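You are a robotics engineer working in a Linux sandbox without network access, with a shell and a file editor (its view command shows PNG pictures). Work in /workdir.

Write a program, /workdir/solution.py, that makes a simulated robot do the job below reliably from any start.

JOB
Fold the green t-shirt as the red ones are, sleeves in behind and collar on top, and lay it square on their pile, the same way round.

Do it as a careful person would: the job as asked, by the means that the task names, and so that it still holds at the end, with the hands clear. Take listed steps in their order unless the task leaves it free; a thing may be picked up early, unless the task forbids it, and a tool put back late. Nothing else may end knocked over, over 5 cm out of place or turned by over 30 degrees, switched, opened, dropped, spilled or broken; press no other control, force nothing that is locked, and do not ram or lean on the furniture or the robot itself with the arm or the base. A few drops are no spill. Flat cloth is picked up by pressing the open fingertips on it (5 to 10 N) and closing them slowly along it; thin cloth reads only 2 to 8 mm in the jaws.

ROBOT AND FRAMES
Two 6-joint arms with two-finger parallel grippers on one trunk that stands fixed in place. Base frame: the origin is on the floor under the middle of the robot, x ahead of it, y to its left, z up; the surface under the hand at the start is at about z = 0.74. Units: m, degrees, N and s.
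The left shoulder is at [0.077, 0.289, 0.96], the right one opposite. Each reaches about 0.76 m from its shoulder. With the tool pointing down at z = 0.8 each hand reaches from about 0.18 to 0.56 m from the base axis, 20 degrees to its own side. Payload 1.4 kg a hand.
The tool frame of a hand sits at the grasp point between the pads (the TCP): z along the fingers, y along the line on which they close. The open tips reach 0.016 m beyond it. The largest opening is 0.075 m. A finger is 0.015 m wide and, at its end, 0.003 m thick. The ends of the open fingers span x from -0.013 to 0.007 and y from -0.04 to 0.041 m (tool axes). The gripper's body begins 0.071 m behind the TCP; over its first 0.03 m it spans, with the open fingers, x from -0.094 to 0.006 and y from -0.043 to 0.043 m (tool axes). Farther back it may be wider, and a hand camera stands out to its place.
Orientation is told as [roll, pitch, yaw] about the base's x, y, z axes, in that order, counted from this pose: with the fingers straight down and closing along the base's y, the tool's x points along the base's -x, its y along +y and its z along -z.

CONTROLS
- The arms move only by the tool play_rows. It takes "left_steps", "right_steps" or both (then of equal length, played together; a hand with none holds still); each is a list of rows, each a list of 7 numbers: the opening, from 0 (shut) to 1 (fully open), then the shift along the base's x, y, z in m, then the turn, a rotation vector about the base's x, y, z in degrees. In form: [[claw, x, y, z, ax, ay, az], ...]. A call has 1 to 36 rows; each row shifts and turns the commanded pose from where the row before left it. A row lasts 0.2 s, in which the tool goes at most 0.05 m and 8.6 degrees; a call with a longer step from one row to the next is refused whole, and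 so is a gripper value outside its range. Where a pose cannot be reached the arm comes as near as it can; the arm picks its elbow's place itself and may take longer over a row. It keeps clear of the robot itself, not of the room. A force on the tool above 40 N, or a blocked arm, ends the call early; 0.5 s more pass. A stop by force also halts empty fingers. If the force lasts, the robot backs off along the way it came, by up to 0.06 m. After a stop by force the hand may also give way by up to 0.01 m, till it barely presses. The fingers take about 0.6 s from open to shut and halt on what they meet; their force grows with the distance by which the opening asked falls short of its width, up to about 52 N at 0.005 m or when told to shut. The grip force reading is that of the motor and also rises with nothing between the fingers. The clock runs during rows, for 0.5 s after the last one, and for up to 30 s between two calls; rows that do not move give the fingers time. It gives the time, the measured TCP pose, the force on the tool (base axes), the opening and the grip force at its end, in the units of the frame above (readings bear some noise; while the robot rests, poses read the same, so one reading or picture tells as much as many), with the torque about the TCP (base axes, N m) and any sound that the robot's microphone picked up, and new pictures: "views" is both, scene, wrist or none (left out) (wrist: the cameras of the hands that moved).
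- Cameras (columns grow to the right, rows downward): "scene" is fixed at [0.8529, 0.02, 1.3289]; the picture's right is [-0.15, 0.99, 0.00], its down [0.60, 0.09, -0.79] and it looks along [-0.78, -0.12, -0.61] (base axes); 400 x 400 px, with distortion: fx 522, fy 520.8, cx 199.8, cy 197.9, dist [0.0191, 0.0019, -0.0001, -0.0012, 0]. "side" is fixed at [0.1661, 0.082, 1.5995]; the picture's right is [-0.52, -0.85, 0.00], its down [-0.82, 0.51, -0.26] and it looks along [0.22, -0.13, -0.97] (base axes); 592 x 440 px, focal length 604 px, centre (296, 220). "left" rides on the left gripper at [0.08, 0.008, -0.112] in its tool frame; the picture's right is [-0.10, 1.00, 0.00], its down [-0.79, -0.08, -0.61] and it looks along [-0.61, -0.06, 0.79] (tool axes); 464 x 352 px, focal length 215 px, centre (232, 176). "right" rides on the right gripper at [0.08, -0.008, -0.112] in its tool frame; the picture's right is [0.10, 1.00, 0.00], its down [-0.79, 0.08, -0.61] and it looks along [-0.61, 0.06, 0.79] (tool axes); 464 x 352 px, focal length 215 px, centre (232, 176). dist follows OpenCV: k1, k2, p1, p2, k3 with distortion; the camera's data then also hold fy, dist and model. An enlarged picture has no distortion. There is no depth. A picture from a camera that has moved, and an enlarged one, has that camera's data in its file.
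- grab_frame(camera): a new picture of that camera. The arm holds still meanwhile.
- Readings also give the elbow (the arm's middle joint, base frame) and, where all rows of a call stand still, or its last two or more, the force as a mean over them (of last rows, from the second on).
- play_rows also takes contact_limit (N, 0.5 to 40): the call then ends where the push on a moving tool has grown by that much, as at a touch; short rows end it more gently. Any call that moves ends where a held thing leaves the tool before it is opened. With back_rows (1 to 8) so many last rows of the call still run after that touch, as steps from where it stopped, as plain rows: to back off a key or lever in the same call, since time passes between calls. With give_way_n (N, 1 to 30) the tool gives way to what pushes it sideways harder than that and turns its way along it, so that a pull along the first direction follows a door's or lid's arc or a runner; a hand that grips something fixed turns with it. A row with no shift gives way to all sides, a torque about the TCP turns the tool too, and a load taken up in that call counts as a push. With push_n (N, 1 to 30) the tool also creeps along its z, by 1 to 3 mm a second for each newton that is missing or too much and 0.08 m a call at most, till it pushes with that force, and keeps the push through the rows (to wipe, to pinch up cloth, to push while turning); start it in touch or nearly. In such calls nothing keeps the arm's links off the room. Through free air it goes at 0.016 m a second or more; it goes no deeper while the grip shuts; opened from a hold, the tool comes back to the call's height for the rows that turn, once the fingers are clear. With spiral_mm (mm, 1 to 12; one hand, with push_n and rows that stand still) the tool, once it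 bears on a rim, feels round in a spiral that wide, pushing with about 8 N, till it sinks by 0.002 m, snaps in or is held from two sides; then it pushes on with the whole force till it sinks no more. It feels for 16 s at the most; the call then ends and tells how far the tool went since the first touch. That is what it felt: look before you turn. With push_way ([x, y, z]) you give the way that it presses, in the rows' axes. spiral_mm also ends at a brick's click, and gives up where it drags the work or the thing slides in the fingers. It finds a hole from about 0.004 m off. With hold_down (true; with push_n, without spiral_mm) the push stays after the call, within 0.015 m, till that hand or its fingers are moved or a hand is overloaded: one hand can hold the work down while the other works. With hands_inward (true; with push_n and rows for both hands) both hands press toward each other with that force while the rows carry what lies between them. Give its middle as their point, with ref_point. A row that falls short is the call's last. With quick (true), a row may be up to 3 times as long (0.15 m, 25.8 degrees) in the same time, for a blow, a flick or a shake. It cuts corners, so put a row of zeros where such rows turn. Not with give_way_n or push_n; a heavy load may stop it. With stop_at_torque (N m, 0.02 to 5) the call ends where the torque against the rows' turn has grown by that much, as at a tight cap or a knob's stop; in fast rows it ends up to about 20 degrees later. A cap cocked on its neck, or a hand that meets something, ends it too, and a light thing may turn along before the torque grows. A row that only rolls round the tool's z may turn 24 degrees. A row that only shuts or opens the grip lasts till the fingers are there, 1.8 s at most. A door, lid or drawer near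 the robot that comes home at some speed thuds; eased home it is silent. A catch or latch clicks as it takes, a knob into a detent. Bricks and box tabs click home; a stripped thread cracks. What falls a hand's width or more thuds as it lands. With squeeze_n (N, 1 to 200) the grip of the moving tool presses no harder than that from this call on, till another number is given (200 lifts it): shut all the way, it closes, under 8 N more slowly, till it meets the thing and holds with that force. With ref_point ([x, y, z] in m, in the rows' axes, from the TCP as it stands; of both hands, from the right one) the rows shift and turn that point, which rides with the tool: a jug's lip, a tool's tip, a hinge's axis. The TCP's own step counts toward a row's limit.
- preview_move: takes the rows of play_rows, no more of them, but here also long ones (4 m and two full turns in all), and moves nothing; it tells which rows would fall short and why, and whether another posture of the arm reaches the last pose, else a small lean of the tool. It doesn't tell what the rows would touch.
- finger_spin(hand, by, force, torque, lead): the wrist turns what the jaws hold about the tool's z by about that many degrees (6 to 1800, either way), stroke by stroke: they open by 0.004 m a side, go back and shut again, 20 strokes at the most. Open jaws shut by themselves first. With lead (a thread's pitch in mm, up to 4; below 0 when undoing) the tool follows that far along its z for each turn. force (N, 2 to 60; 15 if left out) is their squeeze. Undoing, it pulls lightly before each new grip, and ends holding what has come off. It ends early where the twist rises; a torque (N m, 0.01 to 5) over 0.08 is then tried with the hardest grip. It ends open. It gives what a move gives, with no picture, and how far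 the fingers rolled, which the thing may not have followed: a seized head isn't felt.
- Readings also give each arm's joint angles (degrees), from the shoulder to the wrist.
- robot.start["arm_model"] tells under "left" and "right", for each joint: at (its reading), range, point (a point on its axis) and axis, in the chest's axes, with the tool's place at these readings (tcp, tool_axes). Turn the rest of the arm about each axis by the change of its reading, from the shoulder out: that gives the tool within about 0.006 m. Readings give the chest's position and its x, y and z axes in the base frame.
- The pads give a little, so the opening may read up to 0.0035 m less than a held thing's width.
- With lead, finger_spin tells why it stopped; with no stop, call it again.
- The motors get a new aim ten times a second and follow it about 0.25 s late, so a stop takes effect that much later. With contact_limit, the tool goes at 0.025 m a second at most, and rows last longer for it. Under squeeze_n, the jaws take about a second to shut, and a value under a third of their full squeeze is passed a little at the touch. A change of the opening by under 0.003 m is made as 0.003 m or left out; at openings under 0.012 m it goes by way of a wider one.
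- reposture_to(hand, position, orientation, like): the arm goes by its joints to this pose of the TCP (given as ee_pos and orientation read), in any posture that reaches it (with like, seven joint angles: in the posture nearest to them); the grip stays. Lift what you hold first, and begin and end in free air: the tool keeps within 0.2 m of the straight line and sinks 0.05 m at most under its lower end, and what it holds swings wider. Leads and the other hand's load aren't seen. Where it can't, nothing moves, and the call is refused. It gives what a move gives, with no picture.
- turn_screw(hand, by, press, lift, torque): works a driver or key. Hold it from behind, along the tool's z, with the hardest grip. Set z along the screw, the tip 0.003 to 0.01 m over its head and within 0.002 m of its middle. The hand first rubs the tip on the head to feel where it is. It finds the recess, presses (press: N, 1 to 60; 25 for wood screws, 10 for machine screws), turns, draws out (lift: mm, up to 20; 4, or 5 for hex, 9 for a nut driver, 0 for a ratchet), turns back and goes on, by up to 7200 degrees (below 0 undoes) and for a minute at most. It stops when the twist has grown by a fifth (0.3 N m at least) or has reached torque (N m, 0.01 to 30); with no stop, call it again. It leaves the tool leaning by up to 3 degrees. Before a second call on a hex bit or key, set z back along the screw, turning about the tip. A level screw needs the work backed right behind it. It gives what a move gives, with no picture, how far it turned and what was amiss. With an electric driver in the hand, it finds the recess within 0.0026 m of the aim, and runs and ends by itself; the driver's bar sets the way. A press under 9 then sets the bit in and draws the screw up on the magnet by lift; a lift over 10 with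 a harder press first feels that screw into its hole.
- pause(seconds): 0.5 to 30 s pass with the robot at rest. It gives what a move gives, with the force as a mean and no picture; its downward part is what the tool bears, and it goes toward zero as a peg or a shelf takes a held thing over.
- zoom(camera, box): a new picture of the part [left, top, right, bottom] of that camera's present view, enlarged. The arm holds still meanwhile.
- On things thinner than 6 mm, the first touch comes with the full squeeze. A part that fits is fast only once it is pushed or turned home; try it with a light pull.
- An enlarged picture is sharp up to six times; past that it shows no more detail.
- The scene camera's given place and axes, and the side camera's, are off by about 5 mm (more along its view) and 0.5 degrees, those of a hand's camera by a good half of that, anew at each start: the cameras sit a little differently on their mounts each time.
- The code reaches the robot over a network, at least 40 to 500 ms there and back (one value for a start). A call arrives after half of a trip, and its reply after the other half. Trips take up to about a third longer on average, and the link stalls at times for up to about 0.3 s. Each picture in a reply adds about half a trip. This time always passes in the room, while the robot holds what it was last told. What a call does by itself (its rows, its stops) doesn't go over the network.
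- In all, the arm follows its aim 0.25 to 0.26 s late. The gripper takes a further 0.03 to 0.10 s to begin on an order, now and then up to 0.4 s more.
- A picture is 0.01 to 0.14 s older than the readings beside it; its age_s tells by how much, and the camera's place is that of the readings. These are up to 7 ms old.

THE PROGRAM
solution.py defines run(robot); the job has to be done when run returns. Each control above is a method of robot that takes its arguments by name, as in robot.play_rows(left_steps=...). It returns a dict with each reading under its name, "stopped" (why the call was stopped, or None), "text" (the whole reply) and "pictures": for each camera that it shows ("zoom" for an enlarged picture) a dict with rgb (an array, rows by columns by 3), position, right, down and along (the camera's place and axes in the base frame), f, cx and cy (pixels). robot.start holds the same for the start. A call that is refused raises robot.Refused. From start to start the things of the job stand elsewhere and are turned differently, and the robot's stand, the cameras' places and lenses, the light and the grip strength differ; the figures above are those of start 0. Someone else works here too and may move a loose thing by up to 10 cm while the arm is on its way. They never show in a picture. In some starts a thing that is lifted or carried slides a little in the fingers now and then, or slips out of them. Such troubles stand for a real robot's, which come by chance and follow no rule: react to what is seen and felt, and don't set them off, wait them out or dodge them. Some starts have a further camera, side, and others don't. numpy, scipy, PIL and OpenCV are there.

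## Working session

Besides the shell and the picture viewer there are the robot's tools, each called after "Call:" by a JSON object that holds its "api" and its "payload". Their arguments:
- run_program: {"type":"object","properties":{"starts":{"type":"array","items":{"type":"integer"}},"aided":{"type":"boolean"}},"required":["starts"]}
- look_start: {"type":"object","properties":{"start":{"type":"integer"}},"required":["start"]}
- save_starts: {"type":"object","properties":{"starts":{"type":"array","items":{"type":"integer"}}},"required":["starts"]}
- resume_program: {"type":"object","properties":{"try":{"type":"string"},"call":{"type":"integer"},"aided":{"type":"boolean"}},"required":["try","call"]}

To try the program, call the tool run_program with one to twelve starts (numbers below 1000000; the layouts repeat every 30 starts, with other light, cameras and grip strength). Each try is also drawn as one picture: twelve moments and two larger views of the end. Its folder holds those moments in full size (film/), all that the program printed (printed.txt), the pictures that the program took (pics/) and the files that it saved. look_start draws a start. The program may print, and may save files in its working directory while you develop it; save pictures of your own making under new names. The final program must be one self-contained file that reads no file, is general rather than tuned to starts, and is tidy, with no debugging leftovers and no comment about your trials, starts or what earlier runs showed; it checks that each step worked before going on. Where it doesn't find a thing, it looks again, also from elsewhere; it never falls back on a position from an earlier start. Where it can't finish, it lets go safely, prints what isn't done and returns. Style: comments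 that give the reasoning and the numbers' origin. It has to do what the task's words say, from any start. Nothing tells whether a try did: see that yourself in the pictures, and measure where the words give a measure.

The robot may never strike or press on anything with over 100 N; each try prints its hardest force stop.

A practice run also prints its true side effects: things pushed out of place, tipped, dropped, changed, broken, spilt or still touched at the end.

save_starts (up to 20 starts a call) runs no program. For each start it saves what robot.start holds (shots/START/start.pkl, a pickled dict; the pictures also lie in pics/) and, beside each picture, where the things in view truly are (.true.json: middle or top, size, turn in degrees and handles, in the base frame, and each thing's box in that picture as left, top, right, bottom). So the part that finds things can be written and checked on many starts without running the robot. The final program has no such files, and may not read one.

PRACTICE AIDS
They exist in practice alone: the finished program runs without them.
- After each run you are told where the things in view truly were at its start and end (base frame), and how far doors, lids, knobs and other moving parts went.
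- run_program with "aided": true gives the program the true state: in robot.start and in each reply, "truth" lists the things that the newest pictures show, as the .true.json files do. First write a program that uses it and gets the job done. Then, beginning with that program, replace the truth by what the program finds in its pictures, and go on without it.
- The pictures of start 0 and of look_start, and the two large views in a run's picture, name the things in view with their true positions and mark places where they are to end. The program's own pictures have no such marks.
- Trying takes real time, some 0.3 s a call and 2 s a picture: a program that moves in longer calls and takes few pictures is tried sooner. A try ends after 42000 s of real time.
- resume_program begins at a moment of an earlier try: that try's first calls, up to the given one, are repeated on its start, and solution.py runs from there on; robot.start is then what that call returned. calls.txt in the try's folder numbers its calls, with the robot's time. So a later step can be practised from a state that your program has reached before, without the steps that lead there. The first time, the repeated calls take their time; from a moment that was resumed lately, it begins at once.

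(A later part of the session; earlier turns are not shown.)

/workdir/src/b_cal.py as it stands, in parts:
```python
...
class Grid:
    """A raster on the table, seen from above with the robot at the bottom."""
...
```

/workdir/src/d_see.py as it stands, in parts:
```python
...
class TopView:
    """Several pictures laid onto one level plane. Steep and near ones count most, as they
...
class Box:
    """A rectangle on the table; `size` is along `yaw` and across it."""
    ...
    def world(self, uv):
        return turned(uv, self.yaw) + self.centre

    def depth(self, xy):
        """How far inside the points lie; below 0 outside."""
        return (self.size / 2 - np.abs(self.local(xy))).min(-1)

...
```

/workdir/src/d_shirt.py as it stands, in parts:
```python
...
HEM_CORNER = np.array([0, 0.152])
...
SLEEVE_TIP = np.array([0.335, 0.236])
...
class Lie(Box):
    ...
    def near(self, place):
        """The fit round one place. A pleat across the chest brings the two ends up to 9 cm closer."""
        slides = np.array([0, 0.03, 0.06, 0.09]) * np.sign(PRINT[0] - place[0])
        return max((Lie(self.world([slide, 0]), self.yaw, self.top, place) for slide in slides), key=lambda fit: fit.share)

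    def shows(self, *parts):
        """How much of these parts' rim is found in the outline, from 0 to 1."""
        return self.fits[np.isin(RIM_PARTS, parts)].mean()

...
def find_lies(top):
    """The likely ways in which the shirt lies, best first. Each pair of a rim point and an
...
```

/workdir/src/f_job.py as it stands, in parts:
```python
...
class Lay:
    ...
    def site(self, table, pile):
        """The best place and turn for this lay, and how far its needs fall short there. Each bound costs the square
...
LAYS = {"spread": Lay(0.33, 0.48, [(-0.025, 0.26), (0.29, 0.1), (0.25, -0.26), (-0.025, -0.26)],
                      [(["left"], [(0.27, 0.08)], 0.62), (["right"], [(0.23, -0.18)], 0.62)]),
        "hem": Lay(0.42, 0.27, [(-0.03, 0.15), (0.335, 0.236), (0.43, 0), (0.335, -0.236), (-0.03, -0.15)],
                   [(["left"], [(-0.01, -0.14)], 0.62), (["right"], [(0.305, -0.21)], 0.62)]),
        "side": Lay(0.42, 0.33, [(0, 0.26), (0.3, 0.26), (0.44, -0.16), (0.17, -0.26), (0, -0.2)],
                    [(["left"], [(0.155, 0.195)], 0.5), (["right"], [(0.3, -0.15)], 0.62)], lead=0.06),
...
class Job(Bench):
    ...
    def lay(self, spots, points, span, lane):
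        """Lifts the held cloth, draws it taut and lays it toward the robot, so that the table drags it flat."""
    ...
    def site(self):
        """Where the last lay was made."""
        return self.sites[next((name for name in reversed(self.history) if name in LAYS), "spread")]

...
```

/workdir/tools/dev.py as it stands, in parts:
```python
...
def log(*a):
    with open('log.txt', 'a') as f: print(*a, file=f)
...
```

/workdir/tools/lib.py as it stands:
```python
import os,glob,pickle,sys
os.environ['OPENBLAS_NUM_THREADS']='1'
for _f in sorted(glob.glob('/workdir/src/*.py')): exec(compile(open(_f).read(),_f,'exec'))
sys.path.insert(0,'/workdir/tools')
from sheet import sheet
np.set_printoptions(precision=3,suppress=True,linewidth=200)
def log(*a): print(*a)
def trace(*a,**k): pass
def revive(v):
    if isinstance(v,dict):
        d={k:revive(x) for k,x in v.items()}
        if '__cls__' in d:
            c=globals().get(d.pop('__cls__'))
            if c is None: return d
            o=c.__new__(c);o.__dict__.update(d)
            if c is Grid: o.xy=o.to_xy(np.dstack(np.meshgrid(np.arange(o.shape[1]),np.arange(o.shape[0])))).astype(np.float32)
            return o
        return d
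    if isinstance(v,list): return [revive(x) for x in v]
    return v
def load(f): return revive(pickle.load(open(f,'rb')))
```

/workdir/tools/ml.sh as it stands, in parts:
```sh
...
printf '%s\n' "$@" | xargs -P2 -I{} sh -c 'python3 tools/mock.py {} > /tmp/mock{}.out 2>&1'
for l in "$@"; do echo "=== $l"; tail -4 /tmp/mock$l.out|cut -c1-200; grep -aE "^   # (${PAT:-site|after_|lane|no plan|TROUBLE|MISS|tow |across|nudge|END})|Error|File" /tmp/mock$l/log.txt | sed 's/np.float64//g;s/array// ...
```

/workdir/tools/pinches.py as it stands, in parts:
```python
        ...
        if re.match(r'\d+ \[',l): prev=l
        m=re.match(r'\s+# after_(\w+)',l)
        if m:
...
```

```bash
cd /workdir; grep -a -B6 -A3 "STOPPED" runs/029_start180/log.txt | sed 's/np.float64//g;s/array//g' | cut -c1-330 | head -30; echo; grep -a -B8 -A2 "TROUBLE" runs/029_start187/log.txt | sed 's/np.float64//g;s/array//g' | cut -c1-420; grep -a -B3 -A1 '!!' runs/029_start196/log.txt | cut -c1-420; python3 tools/tops.py v/a.png 7 260 runs/029_start220/tr_*_after_[shon]*.pkl runs/029_start250/tr_*_after_[shon]*.pkl
```

```text
234 [0.0|2939] grab_frame
235 [0.0|2940] grab_frame
   # hover {'right': (([ 0.004, -0.006]), (0.02601502892716645))} {'right': ([0.003, 0.001, 0.002])}
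236 [252.8|2997] play_rows r15:[ 0.468 -0.354  0.802] F[-0.5, 0.7, 10.9] w0.0022
   T {'own_corners': [[0.498, -0.377, 0.786], [0.479, -0.472, 0.788], [0.352, -0.454, 0.791], [0.41, -0.478, 0.805]], 'neck': [0.508, -0.43, 0.791], 'top_z': 0.824}
   # pinched {'right': (([ 0.463, -0.352,  0.786]), ([ 0.464, -0.352]), 62, 0.0, 0.0022)}
237 [256.3|3058] play_rows r21:[ 0.492 -0.119  1.043] F[0.0, -0.2, -0.2] w0.0008 |!! stopped in row 12 (right hand): the held thing left the tool; the commanded pose is now the measured one STOPPED
   T {'own_corners': [[0.51, -0.345, 0.781], [0.498, -0.446, 0.786], [0.49, -0.341, 0.791], [0.458, -0.121, 0.747]], 'neck': [0.521, -0.149, 0.753], 'top_z': 0.819}
238 [258.8|3063] play_rows r9:[0.513 0.125 1.274] F[7.2, 6.8, 6.1] w0.0008
239 [262.0|3067] play_rows r13:[ 0.306 -0.24   0.855] F[2.6, 1.9, 0.9] w0.0008

   T {'own_corners': [[0.746, 0.256, 1.189], [0.743, -0.053, 1.174], [0.784, -0.084, 0.852], [0.782, 0.261, 0.86]], 'neck': [0.774, 0.127, 0.798], 'top_z': 1.2}
   # stretch 0.315 0.291 [0.003, 0.0037]
123 [161.9|1425] play_rows l16:[0.287 0.243 0.764] F[5.8, -2.4, -0.7] w0.003 r16:[ 0.282 -0.043  0.765] F[2.2, 1.7, -0.8] w0.0037
   T {'own_corners': [[0.283, 0.251, 0.753], [0.286, -0.053, 0.752], [0.589, -0.134, 0.743], [0.599, 0.26, 0.758]], 'neck': [0.662, 0.099, 0.742], 'top_z': 0.767}
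124 [164.2|1467] play_rows l7:[0.267 0.246 0.871] F[2.9, 0.4, -3.4] w0.0407 r7:[ 0.265 -0.052  0.872] F[-4.1, -6.7, -1.8] w0.0418
   T {'own_corners': [[0.256, 0.267, 0.749], [0.275, -0.026, 0.758], [0.581, -0.135, 0.744], [0.598, 0.26, 0.758]], 'neck': [0.661, 0.099, 0.742], 'top_z': 0.767}
125 [165.7|1480] play_rows l7:[0.327 0.193 0.945] F[-2.5, 2.3, -2.7] w0.03 r7:[ 0.334 -0.079  0.936] F[-3.9, -2.1, -2.6] w0.0296 |!! left hand out of reach, approached as far as the arm can: row 2 (row 2: the arm would meet the other arm; short by 0.039 m and 8.0 degrees)
   T {'own_corners': [[0.256, 0.267, 0.75], [0.276, -0.026, 0.758], [0.581, -0.135, 0.744], [0.598, 0.26, 0.758]], 'neck': [0.661, 0.099, 0.742], 'top_z': 0.767}
   # TROUBLE an arm was held up on its way
126 [167.1|1484] play_rows l3:[0.328 0.192 0.951] F[-0.8, 0.3, -0.4] w0.0448 r3:[ 0.335 -0.078  0.941] F[-0.9, 0.8, -0.1] w0.0448
127 [168.6|1486] play_rows l3:[0.328 0.192 0.951] F[-1.0, 0.4, 0.2] w0.0448 r3:[ 0.335 -0.078  0.941] F[-0.6, 0.5, -0.4] w0.0448
   T {'own_corners': [[0.37, 0.376, 0.742], [0.386, 0.433, 0.742], [0.578, 0.331, 0.752], [0.358, 0.315, 0.759]], 'neck': [0.325, 0.323, 0.764], 'top_z': 0.789}
   # END isn't folded and on the pile
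541 [693.4|6099] play_rows l3:[0.302 0.387 0.878] F[0.3, 0.7, -1.0] w0.0452 r3:[0.298 0.159 0.883] F[-0.1, 1.0, -0.8] w0.0448
542 [694.8|6102] play_rows l3:[0.303 0.387 0.916] F[-0.9, 0.2, -2.6] w0.0452 r3:[0.299 0.159 0.914] F[-0.9, -2.1, 0.2] w0.0448 |!! right hand out of reach, approached as far as the arm can: row 3 (row 3: the arm can't take that pose from this posture; short by 0.003 m and 0.0 degrees)
543 [695.9|6104] reposture_to
```

View /workdir/v/a.png

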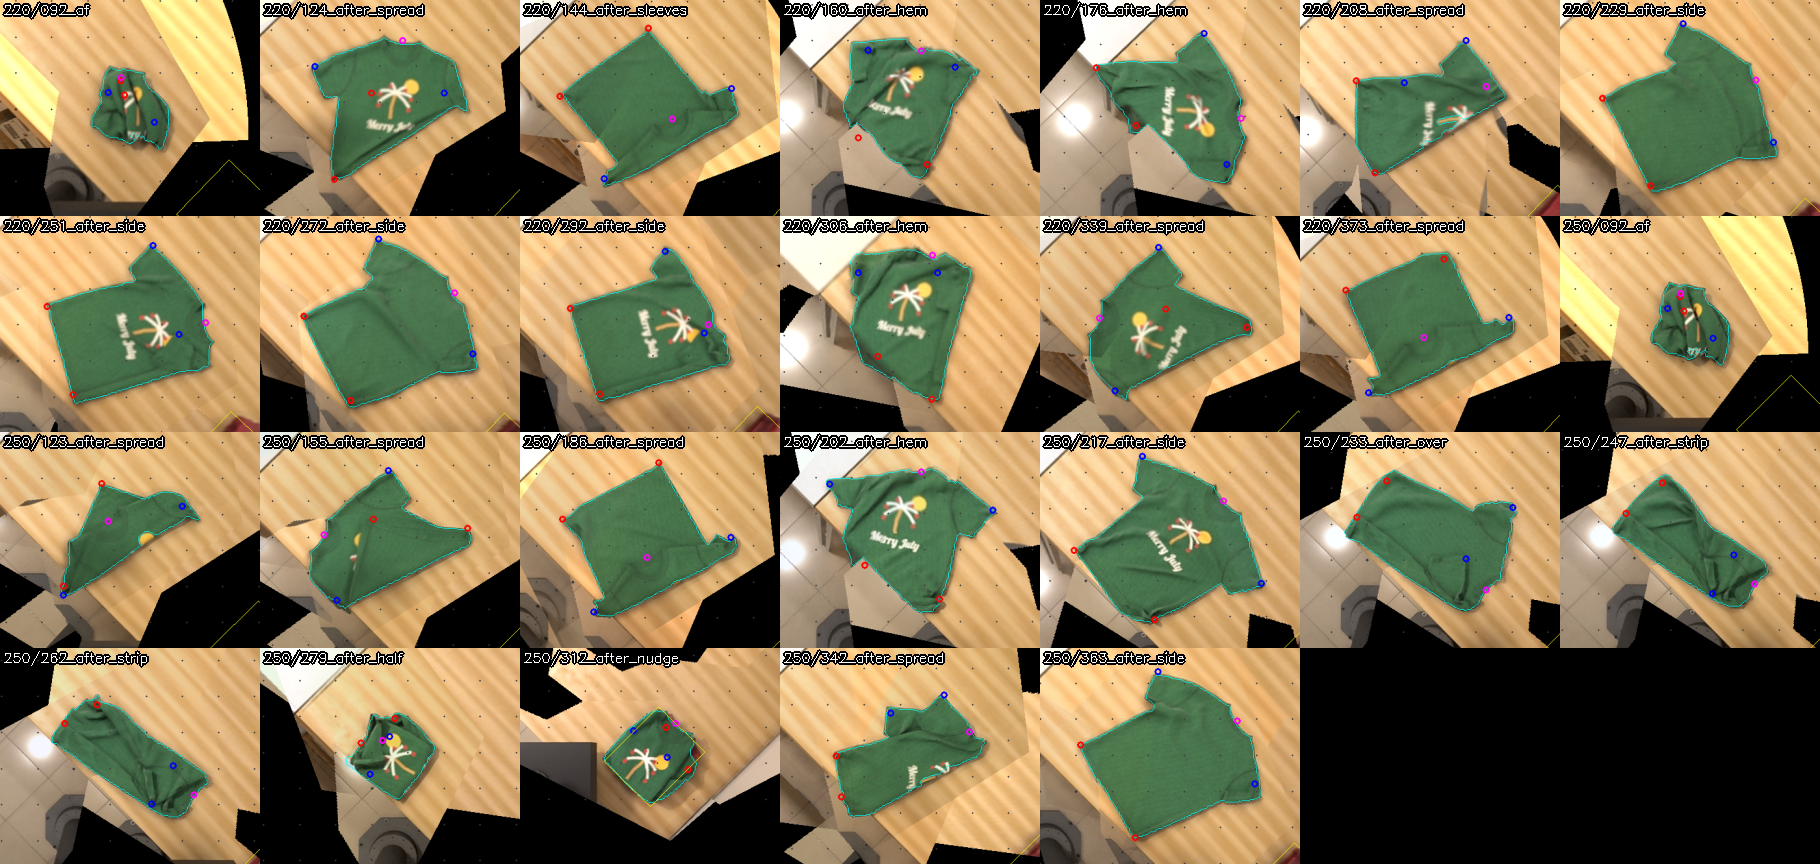

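```bash
cd /workdir; cat > /tmp/t72.py <<'EOF'
import glob,sys
src=''.join(open(f).read() for f in sorted(glob.glob('/workdir/src/*.py')))
exec(src)
np.set_printoptions(precision=3,suppress=True)
LAY={'0':((0.41,-0.431),0),'2':((0.51,-0.73),0),'27':((0.46,-0.73),0),'17':((0.46,-0.58),0),'10':((0.126,-0.595),-45),'16':((0.725,-0.08),45),'25':((0.80,-0.15),45)}
def show(name,lay):
    out=name
    for k,(c,yaw) in LAY.items():
        pile=Box(c,yaw,(0.209,0.183));table=Box(pile.world([0.185,0.35]),yaw,(0.8,1.12))
        s,short=lay.site(table,pile);out+=f' | L{k} {s.centre[0]:.3f} {s.centre[1]:5.2f} {s.yaw:3.0f} s{short:.3f} m{table.depth(s.centre):.3f} e{table.depth(s.world([[0,lay.span/2],[0,-lay.span/2]])).min():.3f}'
    print(out)
import copy
for n,l in LAYS.items(): show(n,l)
for firm in (1,3,10):
    l=copy.deepcopy(LAYS['spread']);l.cloth=[(-0.01, 0.24), (0.29, 0.1), (0.25, -0.26), (-0.01, -0.24),(-0.08,0)];l.firm=firm;show(f'spread f{firm}',l)
for firm in (1,3,10):
    l=copy.deepcopy(LAYS['hem']);l.firm=firm;show(f'hem f{firm}',l)
for firm in (1,3,10):
    l=copy.deepcopy(LAYS['side']);l.cloth=[(0, 0.2), (0.3, 0.24), (0.44, -0.16), (0.17, -0.26), (0, -0.2),(-0.05,0)];l.firm=firm;show(f'side f{firm}',l)
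EOF
python3 /tmp/t72.py
```

```text
spread | L0 0.270  0.03   0 s0.000 m0.075 e0.075 | L2 0.320 -0.08   0 s0.000 m0.025 e0.020 | L27 0.270 -0.08   0 s0.000 m0.025 e0.020 | L17 0.270  0.00   0 s0.000 m0.025 e0.025 | L10 0.390 -0.24  30 s0.019 m0.151 e-0.081 | L16 0.318  0.28  -2 s0.005 m0.182 e0.007 | L25 0.397  0.24 -10 s0.004 m0.206 e0.009
hem | L0 0.280  0.10   0 s0.000 m0.085 e0.085 | L2 0.363  0.05 -10 s0.008 m0.068 e-0.003 | L27 0.328  0.03 -14 s0.000 m0.083 e0.019 | L17 0.295  0.09  -2 s0.000 m0.050 e0.045 | L10 0.377  0.00 -16 s0.024 m-0.028 e-0.094 | L16 0.313  0.34 -14 s0.001 m0.220 e0.105 | L25 0.299  0.26  -6 s0.000 m0.151 e0.046
side | L0 0.270  0.03   0 s0.000 m0.075 e0.075 | L2 0.295 -0.08   0 s0.000 m0.000 e0.000 | L27 0.270 -0.08   0 s0.000 m0.025 e0.025 | L17 0.270  0.00   0 s0.000 m0.025 e0.025 | L10 0.347 -0.32  28 s0.013 m0.177 e0.019 | L16 0.270  0.23   0 s0.017 m0.112 e-0.004 | L25 0.315  0.29 -16 s0.000 m0.184 e0.039
over | L0 0.270  0.03   0 s0.000 m0.075 e0.075 | L2 0.320 -0.08   0 s0.000 m0.025 e0.025 | L27 0.270 -0.08   0 s0.000 m0.025 e0.025 | L17 0.270  0.00   0 s0.000 m0.025 e0.025 | L10 0.378 -0.10 -38 s0.010 m0.043 e0.022 | L16 0.312  0.25   4 s0.000 m0.156 e0.042 | L25 0.337  0.23   4 s0.000 m0.156 e0.042
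spread f1 | L0 0.278  0.02   2 s0.000 m0.083 e0.075 | L2 0.373 -0.06   8 s0.000 m0.078 e0.002 | L27 0.328 -0.06   2 s0.000 m0.083 e0.000 | L17 0.328  0.00  -2 s0.000 m0.083 e0.075 | L10 0.397 -0.26  32 s0.024 m0.170 e-0.064 | L16 0.305  0.28   0 s0.002 m0.173 e0.003 | L25 0.383  0.24  -8 s0.001 m0.196 e0.005
spread f3 | L0 0.278  0.02   2 s0.000 m0.083 e0.075 | L2 0.373 -0.06   8 s0.000 m0.078 e0.002 | L27 0.328 -0.06   2 s0.000 m0.083 e0.000 | L17 0.328  0.00  -2 s0.000 m0.083 e0.075 | L10 0.404 -0.28  34 s0.035 m0.189 e-0.047 | L16 0.318  0.28  -2 s0.001 m0.182 e0.007 | L25 0.383  0.24  -8 s0.001 m0.196 e0.005
spread f10 | L0 0.278  0.02   2 s0.000 m0.083 e0.075 | L2 0.377 -0.06  10 s0.000 m0.082 e0.004 | L27 0.328 -0.06   2 s0.000 m0.083 e0.000 | L17 0.328  0.00  -2 s0.000 m0.083 e0.075 | L10 0.418 -0.31  38 s0.044 m0.220 e-0.018 | L16 0.318  0.28  -2 s0.001 m0.182 e0.007 | L25 0.383  0.24  -8 s0.002 m0.196 e0.005
hem f1 | L0 0.280  0.10   0 s0.000 m0.085 e0.085 | L2 0.368  0.04 -12 s0.007 m0.073 e0.008 | L27 0.328  0.03 -14 s0.001 m0.083 e0.019 | L17 0.295  0.09  -2 s0.000 m0.050 e0.045 | L10 0.359 -0.05 -26 s0.028 m-0.005 e-0.049 | L16 0.313  0.34 -14 s0.001 m0.220 e0.105 | L25 0.299  0.26  -6 s0.000 m0.151 e0.046
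hem f3 | L0 0.280  0.10   0 s0.000 m0.085 e0.085 | L2 0.368  0.03 -12 s0.008 m0.073 e0.018 | L27 0.328  0.03 -14 s0.002 m0.083 e0.019 | L17 0.295  0.09  -2 s0.000 m0.050 e0.045 | L10 0.360 -0.08 -34 s0.023 m0.017 e-0.009 | L16 0.313  0.34 -14 s0.001 m0.220 e0.105 | L25 0.299  0.26  -6 s0.000 m0.151 e0.046
hem f10 | L0 0.280  0.10   0 s0.000 m0.085 e0.085 | L2 0.368  0.03 -14 s0.007 m0.073 e0.019 | L27 0.327  0.02 -16 s0.001 m0.082 e0.030 | L17 0.295  0.09  -2 s0.000 m0.050 e0.045 | L10 0.367 -0.09 -40 s0.016 m0.028 e0.016 | L16 0.313  0.34 -14 s0.001 m0.220 e0.105 | L25 0.299  0.26  -6 s0.000 m0.151 e0.046
side f1 | L0 0.270  0.03   0 s0.000 m0.075 e0.075 | L2 0.346 -0.05  -2 s0.000 m0.051 e0.045 | L27 0.296 -0.05  -2 s0.000 m0.051 e0.045 | L17 0.296  0.00  -2 s0.000 m0.051 e0.045 | L10 0.347 -0.32  28 s0.005 m0.177 e0.019 | L16 0.270  0.23   0 s0.019 m0.112 e-0.004 | L25 0.315  0.29 -16 s0.000 m0.184 e0.039
side f3 | L0 0.270  0.03   0 s0.000 m0.075 e0.075 | L2 0.346 -0.05  -2 s0.000 m0.051 e0.045 | L27 0.296 -0.05  -2 s0.000 m0.051 e0.045 | L17 0.296  0.00  -2 s0.000 m0.051 e0.045 | L10 0.347 -0.32  28 s0.008 m0.177 e0.019 | L16 0.326  0.34 -20 s0.020 m0.230 e0.081 | L25 0.315  0.29 -16 s0.000 m0.184 e0.039
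side f10 | L0 0.270  0.03   0 s0.000 m0.075 e0.075 | L2 0.346 -0.05  -2 s0.000 m0.051 e0.045 | L27 0.296 -0.05  -2 s0.000 m0.051 e0.045 | L17 0.296  0.00  -2 s0.000 m0.051 e0.045 | L10 0.353 -0.33  30 s0.011 m0.188 e0.028 | L16 0.326  0.34 -20 s0.020 m0.230 e0.081 | L25 0.315  0.29 -16 s0.000 m0.184 e0.039
```

```bash
cd /workdir; sed -n 228,256p src/f_job.py; cat tools/why.py | head -40
```

```text
        top, last = self.top, self.last()
        reach = norm(top.rim - top.grid.xy[top.shirt].mean(0))
        tips = top.rim[[k for k in np.argsort(-reach) if reach[k] >= np.roll(reach, 8 - k)[:17].max()]]
        if last in FOLDED_AFTER and top.printed.any():
            # By its fold, where the print is, the shirt would stay folded.
            tips = tips[np.argsort(-norm(tips - top.grid.xy[top.printed].mean(0)))]
        elif last != "start":
            # The near tips were held last and would give the same lay again; the far ones hung lowest.
            tips = tips[np.argsort(-self.site().local(tips)[:, 0])]
        # Of the sleeves, the one on the right as seen from the front leads to the shirt's lying face up.
        sleeves = [lie.sleeve_tip(side) for side, sign in (SIGNS[::-1] if lie.print_shows() > 0.001 else SIGNS)
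                   if lie.merit > 0.5 and lie.shows("sleeve" + sign, "shoulder" + sign) > 0.5]
        if last == "strip":
            sleeves = [top.rim.mean(0) + 0.1 * way(self.site().yaw - 90)]     # they lie on top, halfway to the collar
        tips = [tip for tip in sleeves if tip is not None] + list(tips)
        # Every second time that this hasn't led on to folding, the next tip has its turn.
        vain = list(itertools.takewhile("over".__ne__, reversed(self.history))).count("spread")
        return np.roll(tips, -(vain // 2 % 3 + self.misses // 2), axis=0)

    def trail(self, tips):
        """Hangs the shirt from a tip and trails it out on the table, toward the right. Gives the trail's direction, and
        the right hand's Spot, as that keeps hold of the tip; the left hand serves where only it gets there, and lets go."""
        site = self.sites["spread"]
        far, *ends = site.world([[0.25, 0.11], *([u, -0.27] for u in (0.03, 0.06, 0.09, 0.12))])
        near = SHOULDER["right"][:2] + 0.62 * unit(far - SHOULDER["right"][:2])
        holding, laying = (0.42, 0.3, 0.21, 0.15, 0.1), (0.42, 0.3, 0.19, 0.09, 0.012)
        ways = [("right", far, ends[0], holding),
                ("left", far, next((p for p in ends if self.table.depth(p) > 0.04), ends[-1]), laying),
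                ("right", near, ends[0], holding)]
# offline: why a plan fails.  J=job(folder); explain(J) patches J.plan/J.pinch
exec(open('/workdir/tools/off.py').read())
class Stop(Exception): pass
def stop(spots): raise Stop(spots)
def explain(J,quiet=False):
    J.misses=0;J.rig.block=J.pile,PILE_TOP;J.pinch=stop;plan=J.plan
    def why(grips,stations):
        r=plan(grips,stations)
        if r or quiet: return r
        out='   fail '
        ok={}
        for h,g in grips.items():
            sp=J.spots(h,g);out+=f'{h} {g.xy} depth {J.table.depth(g.xy):.3f} spots {len(sp)} '
            if sp:
                rt=J.route(sp[0],stations[h]);out+=''.join('X' if q is None else '.' for q in rt)+' '
                ok[h]=[(s,[s.above(HOVER),s.above(0),*J.route(s,stations[h])]) for s in sp[:14] if all(q is not None for q in J.route(s,stations[h]))]
        if len(ok)==2 and all(ok.values()):
            gs=[([gap({'left':a,'right':b}) for a,b in zip(ra,rb)],sa.yaw,sb.yaw,sa.tilt,sb.tilt) for (sa,ra),(sb,rb) in itertools.product(ok['left'],ok['right'])]
            best=max(gs,key=lambda g:min(g[0]));out+=f'gaps {np.array(best[0])} {np.array(best[1:]).round()}'
        print(out)
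    J.plan=why;return J
def tryit(f,*a):
    try: return f(*a)
    except Stop as e: return {h:(round(s.yaw),float(s.tilt),s.xy) for h,s in e.args[0].items()}
```

```bash
cd /workdir; cat tools/off.py; cat > /tmp/t73.py <<'EOF'
exec(open('/workdir/tools/off.py').read())
import glob
for d in sorted(sum((glob.glob(f'/workdir/runs/{r}_start*') for r in ('026','027','028','029')),[])):
    fs=sorted(glob.glob(d+'/tr_*_after_over.pkl'))
    if not fs: continue
    L=open(d+'/log.txt',errors='ignore').read()
    for f in fs:
        t=load(f);g=Grid(t['outline'].mean(0),0.4,0.003);top=TopView(t['views'],g,t['z']);lie=find_lies(top)[0]
        rest=L[L.index('\n%d ['%t['call']):];rest=rest.split('# after_over')[1]
        nxt=re.findall(r'# after_(\w+)',rest)[:4];fl=re.findall(r'# fault (.*)',rest)[:1]
        print(f.split('runs/')[1][:-15].replace('_start',':').replace('/tr_','@'),'L%2d'%(int(d.split('start')[1])%30),'merit %.2f hem %.2f sleeve %.2f side+ %.2f hem+ %.2f area %.3f'%(lie.merit,lie.near(HEM_CORNER).share,lie.near(SLEEVE_TIP).share,lie.shows('side+'),lie.shows('hem+'),top.area),' '.join(nxt),fl)
EOF
python3 /tmp/t73.py | sort -k4 -t' ' | awk '{print}' | sort -t'm' -k2 | cut -c1-170
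```

```text
# offline Job from a run folder (no robot): job(folder), job.load_top(trace)
exec(open('/workdir/tools/tops.py').read().split("if __name__")[0])
class Still:
    def __init__(s):
        s.start={'pictures':{h:{'position':np.zeros(3)} for h in HANDS}}
        for h in HANDS: s.start[h+'_joint angles']=np.insert(PARKED,2,0);s.start[h+'_gripper_width']=0
def job(folder):
    d=load(glob.glob(folder+'/tr_*_room.pkl')[0])
    J=Job(Still());J.look_round=lambda:0;J.touch_table=lambda h:0;rig=J.rig;rig.calibration.x=d['x'];rig.shift={h:rig.calibration.shift(h) for h in HANDS}
    J.table,J.pile=d['table'],d['pile']
    for k in range(4):
        normal = way(J.table.yaw + 90 * k);point = J.table.centre - normal * J.table.size[k % 2] / 2
        if ((np.array([chain(hand, PARKED)[0][:, :2] for hand in HANDS]) - point) @ normal).min() > 0.2: rig.walls.append((point, normal))
    J.grid=Grid((0.45, -0.05), (0.5, 0.88), 0.003);J.room_views=d['views'];J.lay_out()
    return J
def load_top(J,f):
    d=load(f);J.top=TopView(d['views'],J.grid,d.get('z',TABLE+0.003));return J.top
028:190@314 L10 merit 0.45 hem 0.70 sleeve 0.20 side+ 0.84 hem+ 0.71 area 0.095 hem spread spread spread []
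029:180@162 L 0 merit 0.49 hem 0.94 sleeve 0.84 side+ 0.19 hem+ 0.26 area 0.108 strip half pile nudge ["isn't of the pile's size"]
027:85@174 L25 merit 0.58 hem 0.83 sleeve 0.91 side+ 0.72 hem+ 0.00 area 0.096 strip strip strip strip []
028:153@175 L 3 merit 0.59 hem 0.94 sleeve 0.83 side+ 0.53 hem+ 0.36 area 0.112 side []
028:190@205 L10 merit 0.61 hem 0.65 sleeve 0.62 side+ 0.68 hem+ 0.52 area 0.103 strip spread sleeves hem []
028:166@176 L16 merit 0.61 hem 0.76 sleeve 0.86 side+ 0.73 hem+ 0.08 area 0.097 strip spread sleeves spread []
027:159@289 L 9 merit 0.62 hem 0.91 sleeve 0.91 side+ 0.84 hem+ 0.02 area 0.096 strip []
029:180@385 L 0 merit 0.63 hem 0.64 sleeve 0.91 side+ 0.76 hem+ 0.26 area 0.106 strip []
029:250@233 L10 merit 0.69 hem 0.77 sleeve 0.83 side+ 0.60 hem+ 0.74 area 0.107 strip strip half pile ["isn't square on the pile"]
027:46@318 L16 merit 0.69 hem 0.78 sleeve 0.85 side+ 0.61 hem+ 0.67 area 0.102 strip half []
026:132@177 L12 merit 0.69 hem 0.97 sleeve 0.73 side+ 0.96 hem+ 0.94 area 0.098 strip half pile nudge ["isn't of the pile's size"]
026:132@379 L12 merit 0.73 hem 0.97 sleeve 0.88 side+ 0.90 hem+ 0.76 area 0.099 strip half pile ['has its collar out of place']
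028:150@191 L 0 merit 0.74 hem 0.91 sleeve 0.90 side+ 0.87 hem+ 0.55 area 0.109 strip half pile ['None']
027:76@178 L16 merit 0.76 hem 0.75 sleeve 0.79 side+ 0.79 hem+ 0.79 area 0.104 strip strip half across ["isn't square on the pile"]
026:125@161 L 5 merit 0.77 hem 0.96 sleeve 0.80 side+ 0.94 hem+ 0.84 area 0.106 strip half spread spread []
026:125@309 L 5 merit 0.80 hem 0.77 sleeve 0.91 side+ 0.82 hem+ 0.72 area 0.103 strip half pile nudge ['None']
026:129@161 L 9 merit 0.80 hem 0.94 sleeve 0.93 side+ 0.92 hem+ 0.85 area 0.106 strip half pile nudge ["isn't square on the pile"]
026:137@161 L17 merit 0.81 hem 0.92 sleeve 0.90 side+ 0.93 hem+ 0.88 area 0.106 strip half pile ['None']
027:159@168 L 9 merit 0.81 hem 0.96 sleeve 0.80 side+ 0.93 hem+ 0.88 area 0.104 strip half pile spread ["isn't smooth"]
026:128@165 L 8 merit 0.83 hem 0.93 sleeve 0.82 side+ 0.95 hem+ 0.92 area 0.111 strip half pile ['None']
028:166@396 L16 merit 0.83 hem 0.95 sleeve 0.76 side+ 0.92 hem+ 0.92 area 0.105 strip half []
028:136@177 L16 merit 0.84 hem 0.95 sleeve 0.94 side+ 0.91 hem+ 0.79 area 0.108 strip strip half across ["isn't square on the pile"]
029:209@285 L29 merit 0.85 hem 0.91 sleeve 0.92 side+ 0.91 hem+ 0.92 area 0.107 strip half pile nudge ["isn't square on the pile"]
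028:144@161 L24 merit 0.85 hem 0.95 sleeve 0.92 side+ 0.95 hem+ 0.94 area 0.107 strip half pile ['None']
028:151@162 L 1 merit 0.85 hem 0.96 sleeve 0.92 side+ 0.93 hem+ 0.89 area 0.105 strip half pile spread ["isn't smooth"]
029:202@160 L22 merit 0.86 hem 0.94 sleeve 0.92 side+ 0.92 hem+ 0.95 area 0.107 strip half pile ['None']
029:196@444 L16 merit 0.86 hem 0.95 sleeve 0.84 side+ 0.96 hem+ 0.96 area 0.108 strip strip half across ["isn't square on the pile"]
028:153@207 L 3 merit 0.86 hem 0.95 sleeve 0.91 side+ 0.94 hem+ 0.94 area 0.113 strip half pile ['None']
028:146@160 L26 merit 0.86 hem 0.97 sleeve 0.93 side+ 0.95 hem+ 0.93 area 0.106 strip half pile ['None']
028:148@222 L28 merit 0.87 hem 0.95 sleeve 0.91 side+ 0.97 hem+ 0.90 area 0.112 strip half pile pile []
029:181@161 L 1 merit 0.87 hem 0.95 sleeve 0.92 side+ 0.96 hem+ 0.94 area 0.107 strip half pile nudge ["isn't square on the pile"]
026:124@162 L 4 merit 0.87 hem 0.95 sleeve 0.92 side+ 0.97 hem+ 0.91 area 0.108 strip half pile nudge ["isn't square on the pile"]
026:149@159 L29 merit 0.87 hem 0.95 sleeve 0.93 side+ 0.95 hem+ 0.95 area 0.107 strip half pile nudge ["isn't square on the pile"]
027:147@174 L27 merit 0.88 hem 0.95 sleeve 0.92 side+ 0.97 hem+ 0.96 area 0.106 strip half pile ['None']
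028:155@173 L 5 merit 0.88 hem 0.95 sleeve 0.93 side+ 0.98 hem+ 0.95 area 0.108 strip half pile ['None']
027:60@170 L 0 merit 0.88 hem 0.96 sleeve 0.91 side+ 0.94 hem+ 0.97 area 0.107 strip half pile nudge ["isn't of the pile's size"]
026:122@182 L 2 merit 0.88 hem 0.96 sleeve 0.93 side+ 0.98 hem+ 0.96 area 0.111 strip half pile nudge ["isn't square on the pile"]
026:138@162 L18 merit 0.89 hem 0.94 sleeve 0.94 side+ 0.96 hem+ 0.94 area 0.109 strip half pile ['None']
029:187@165 L 7 merit 0.89 hem 0.94 sleeve 0.95 side+ 0.96 hem+ 0.93 area 0.109 strip half pile nudge ["isn't of the pile's size"]
029:209@166 L29 merit 0.89 hem 0.95 sleeve 0.95 side+ 0.96 hem+ 0.95 area 0.109 strip half pile nudge ["isn't square on the pile"]
029:182@177 L 2 merit 0.89 hem 0.96 sleeve 0.92 side+ 0.97 hem+ 0.98 area 0.108 strip half pile nudge ["isn't of the pile's size"]
029:188@166 L 8 merit 0.89 hem 0.96 sleeve 0.93 side+ 0.94 hem+ 0.96 area 0.111 strip half pile ['None']
026:123@163 L 3 merit 0.89 hem 0.97 sleeve 0.89 side+ 0.97 hem+ 0.96 area 0.107 strip half pile ['None']
028:162@164 L12 merit 0.89 hem 0.97 sleeve 0.91 side+ 0.98 hem+ 0.96 area 0.109 strip half pile ['None']
028:151@322 L 1 merit 0.89 hem 0.97 sleeve 0.96 side+ 0.97 hem+ 0.93 area 0.107 strip half pile ['None']
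026:141@166 L21 merit 0.90 hem 0.94 sleeve 0.93 side+ 0.96 hem+ 0.95 area 0.107 strip half pile nudge ['None']
027:106@173 L16 merit 0.90 hem 0.94 sleeve 0.94 side+ 0.96 hem+ 0.95 area 0.112 strip strip half across ["isn't square on the pile"]
027:152@309 L 2 merit 0.90 hem 0.95 sleeve 0.93 side+ 0.96 hem+ 0.95 area 0.108 strip half pile nudge ["isn't square on the pile"]
029:192@177 L12 merit 0.90 hem 0.97 sleeve 0.94 side+ 0.97 hem+ 0.97 area 0.110 strip half pile ['None']
029:183@164 L 3 merit 0.91 hem 0.98 sleeve 0.92 side+ 0.98 hem+ 0.97 area 0.112 strip half pile ['None']
026:135@162 L15 merit 0.92 hem 0.97 sleeve 0.95 side+ 0.98 hem+ 0.96 area 0.111 strip half pile ['None']
```

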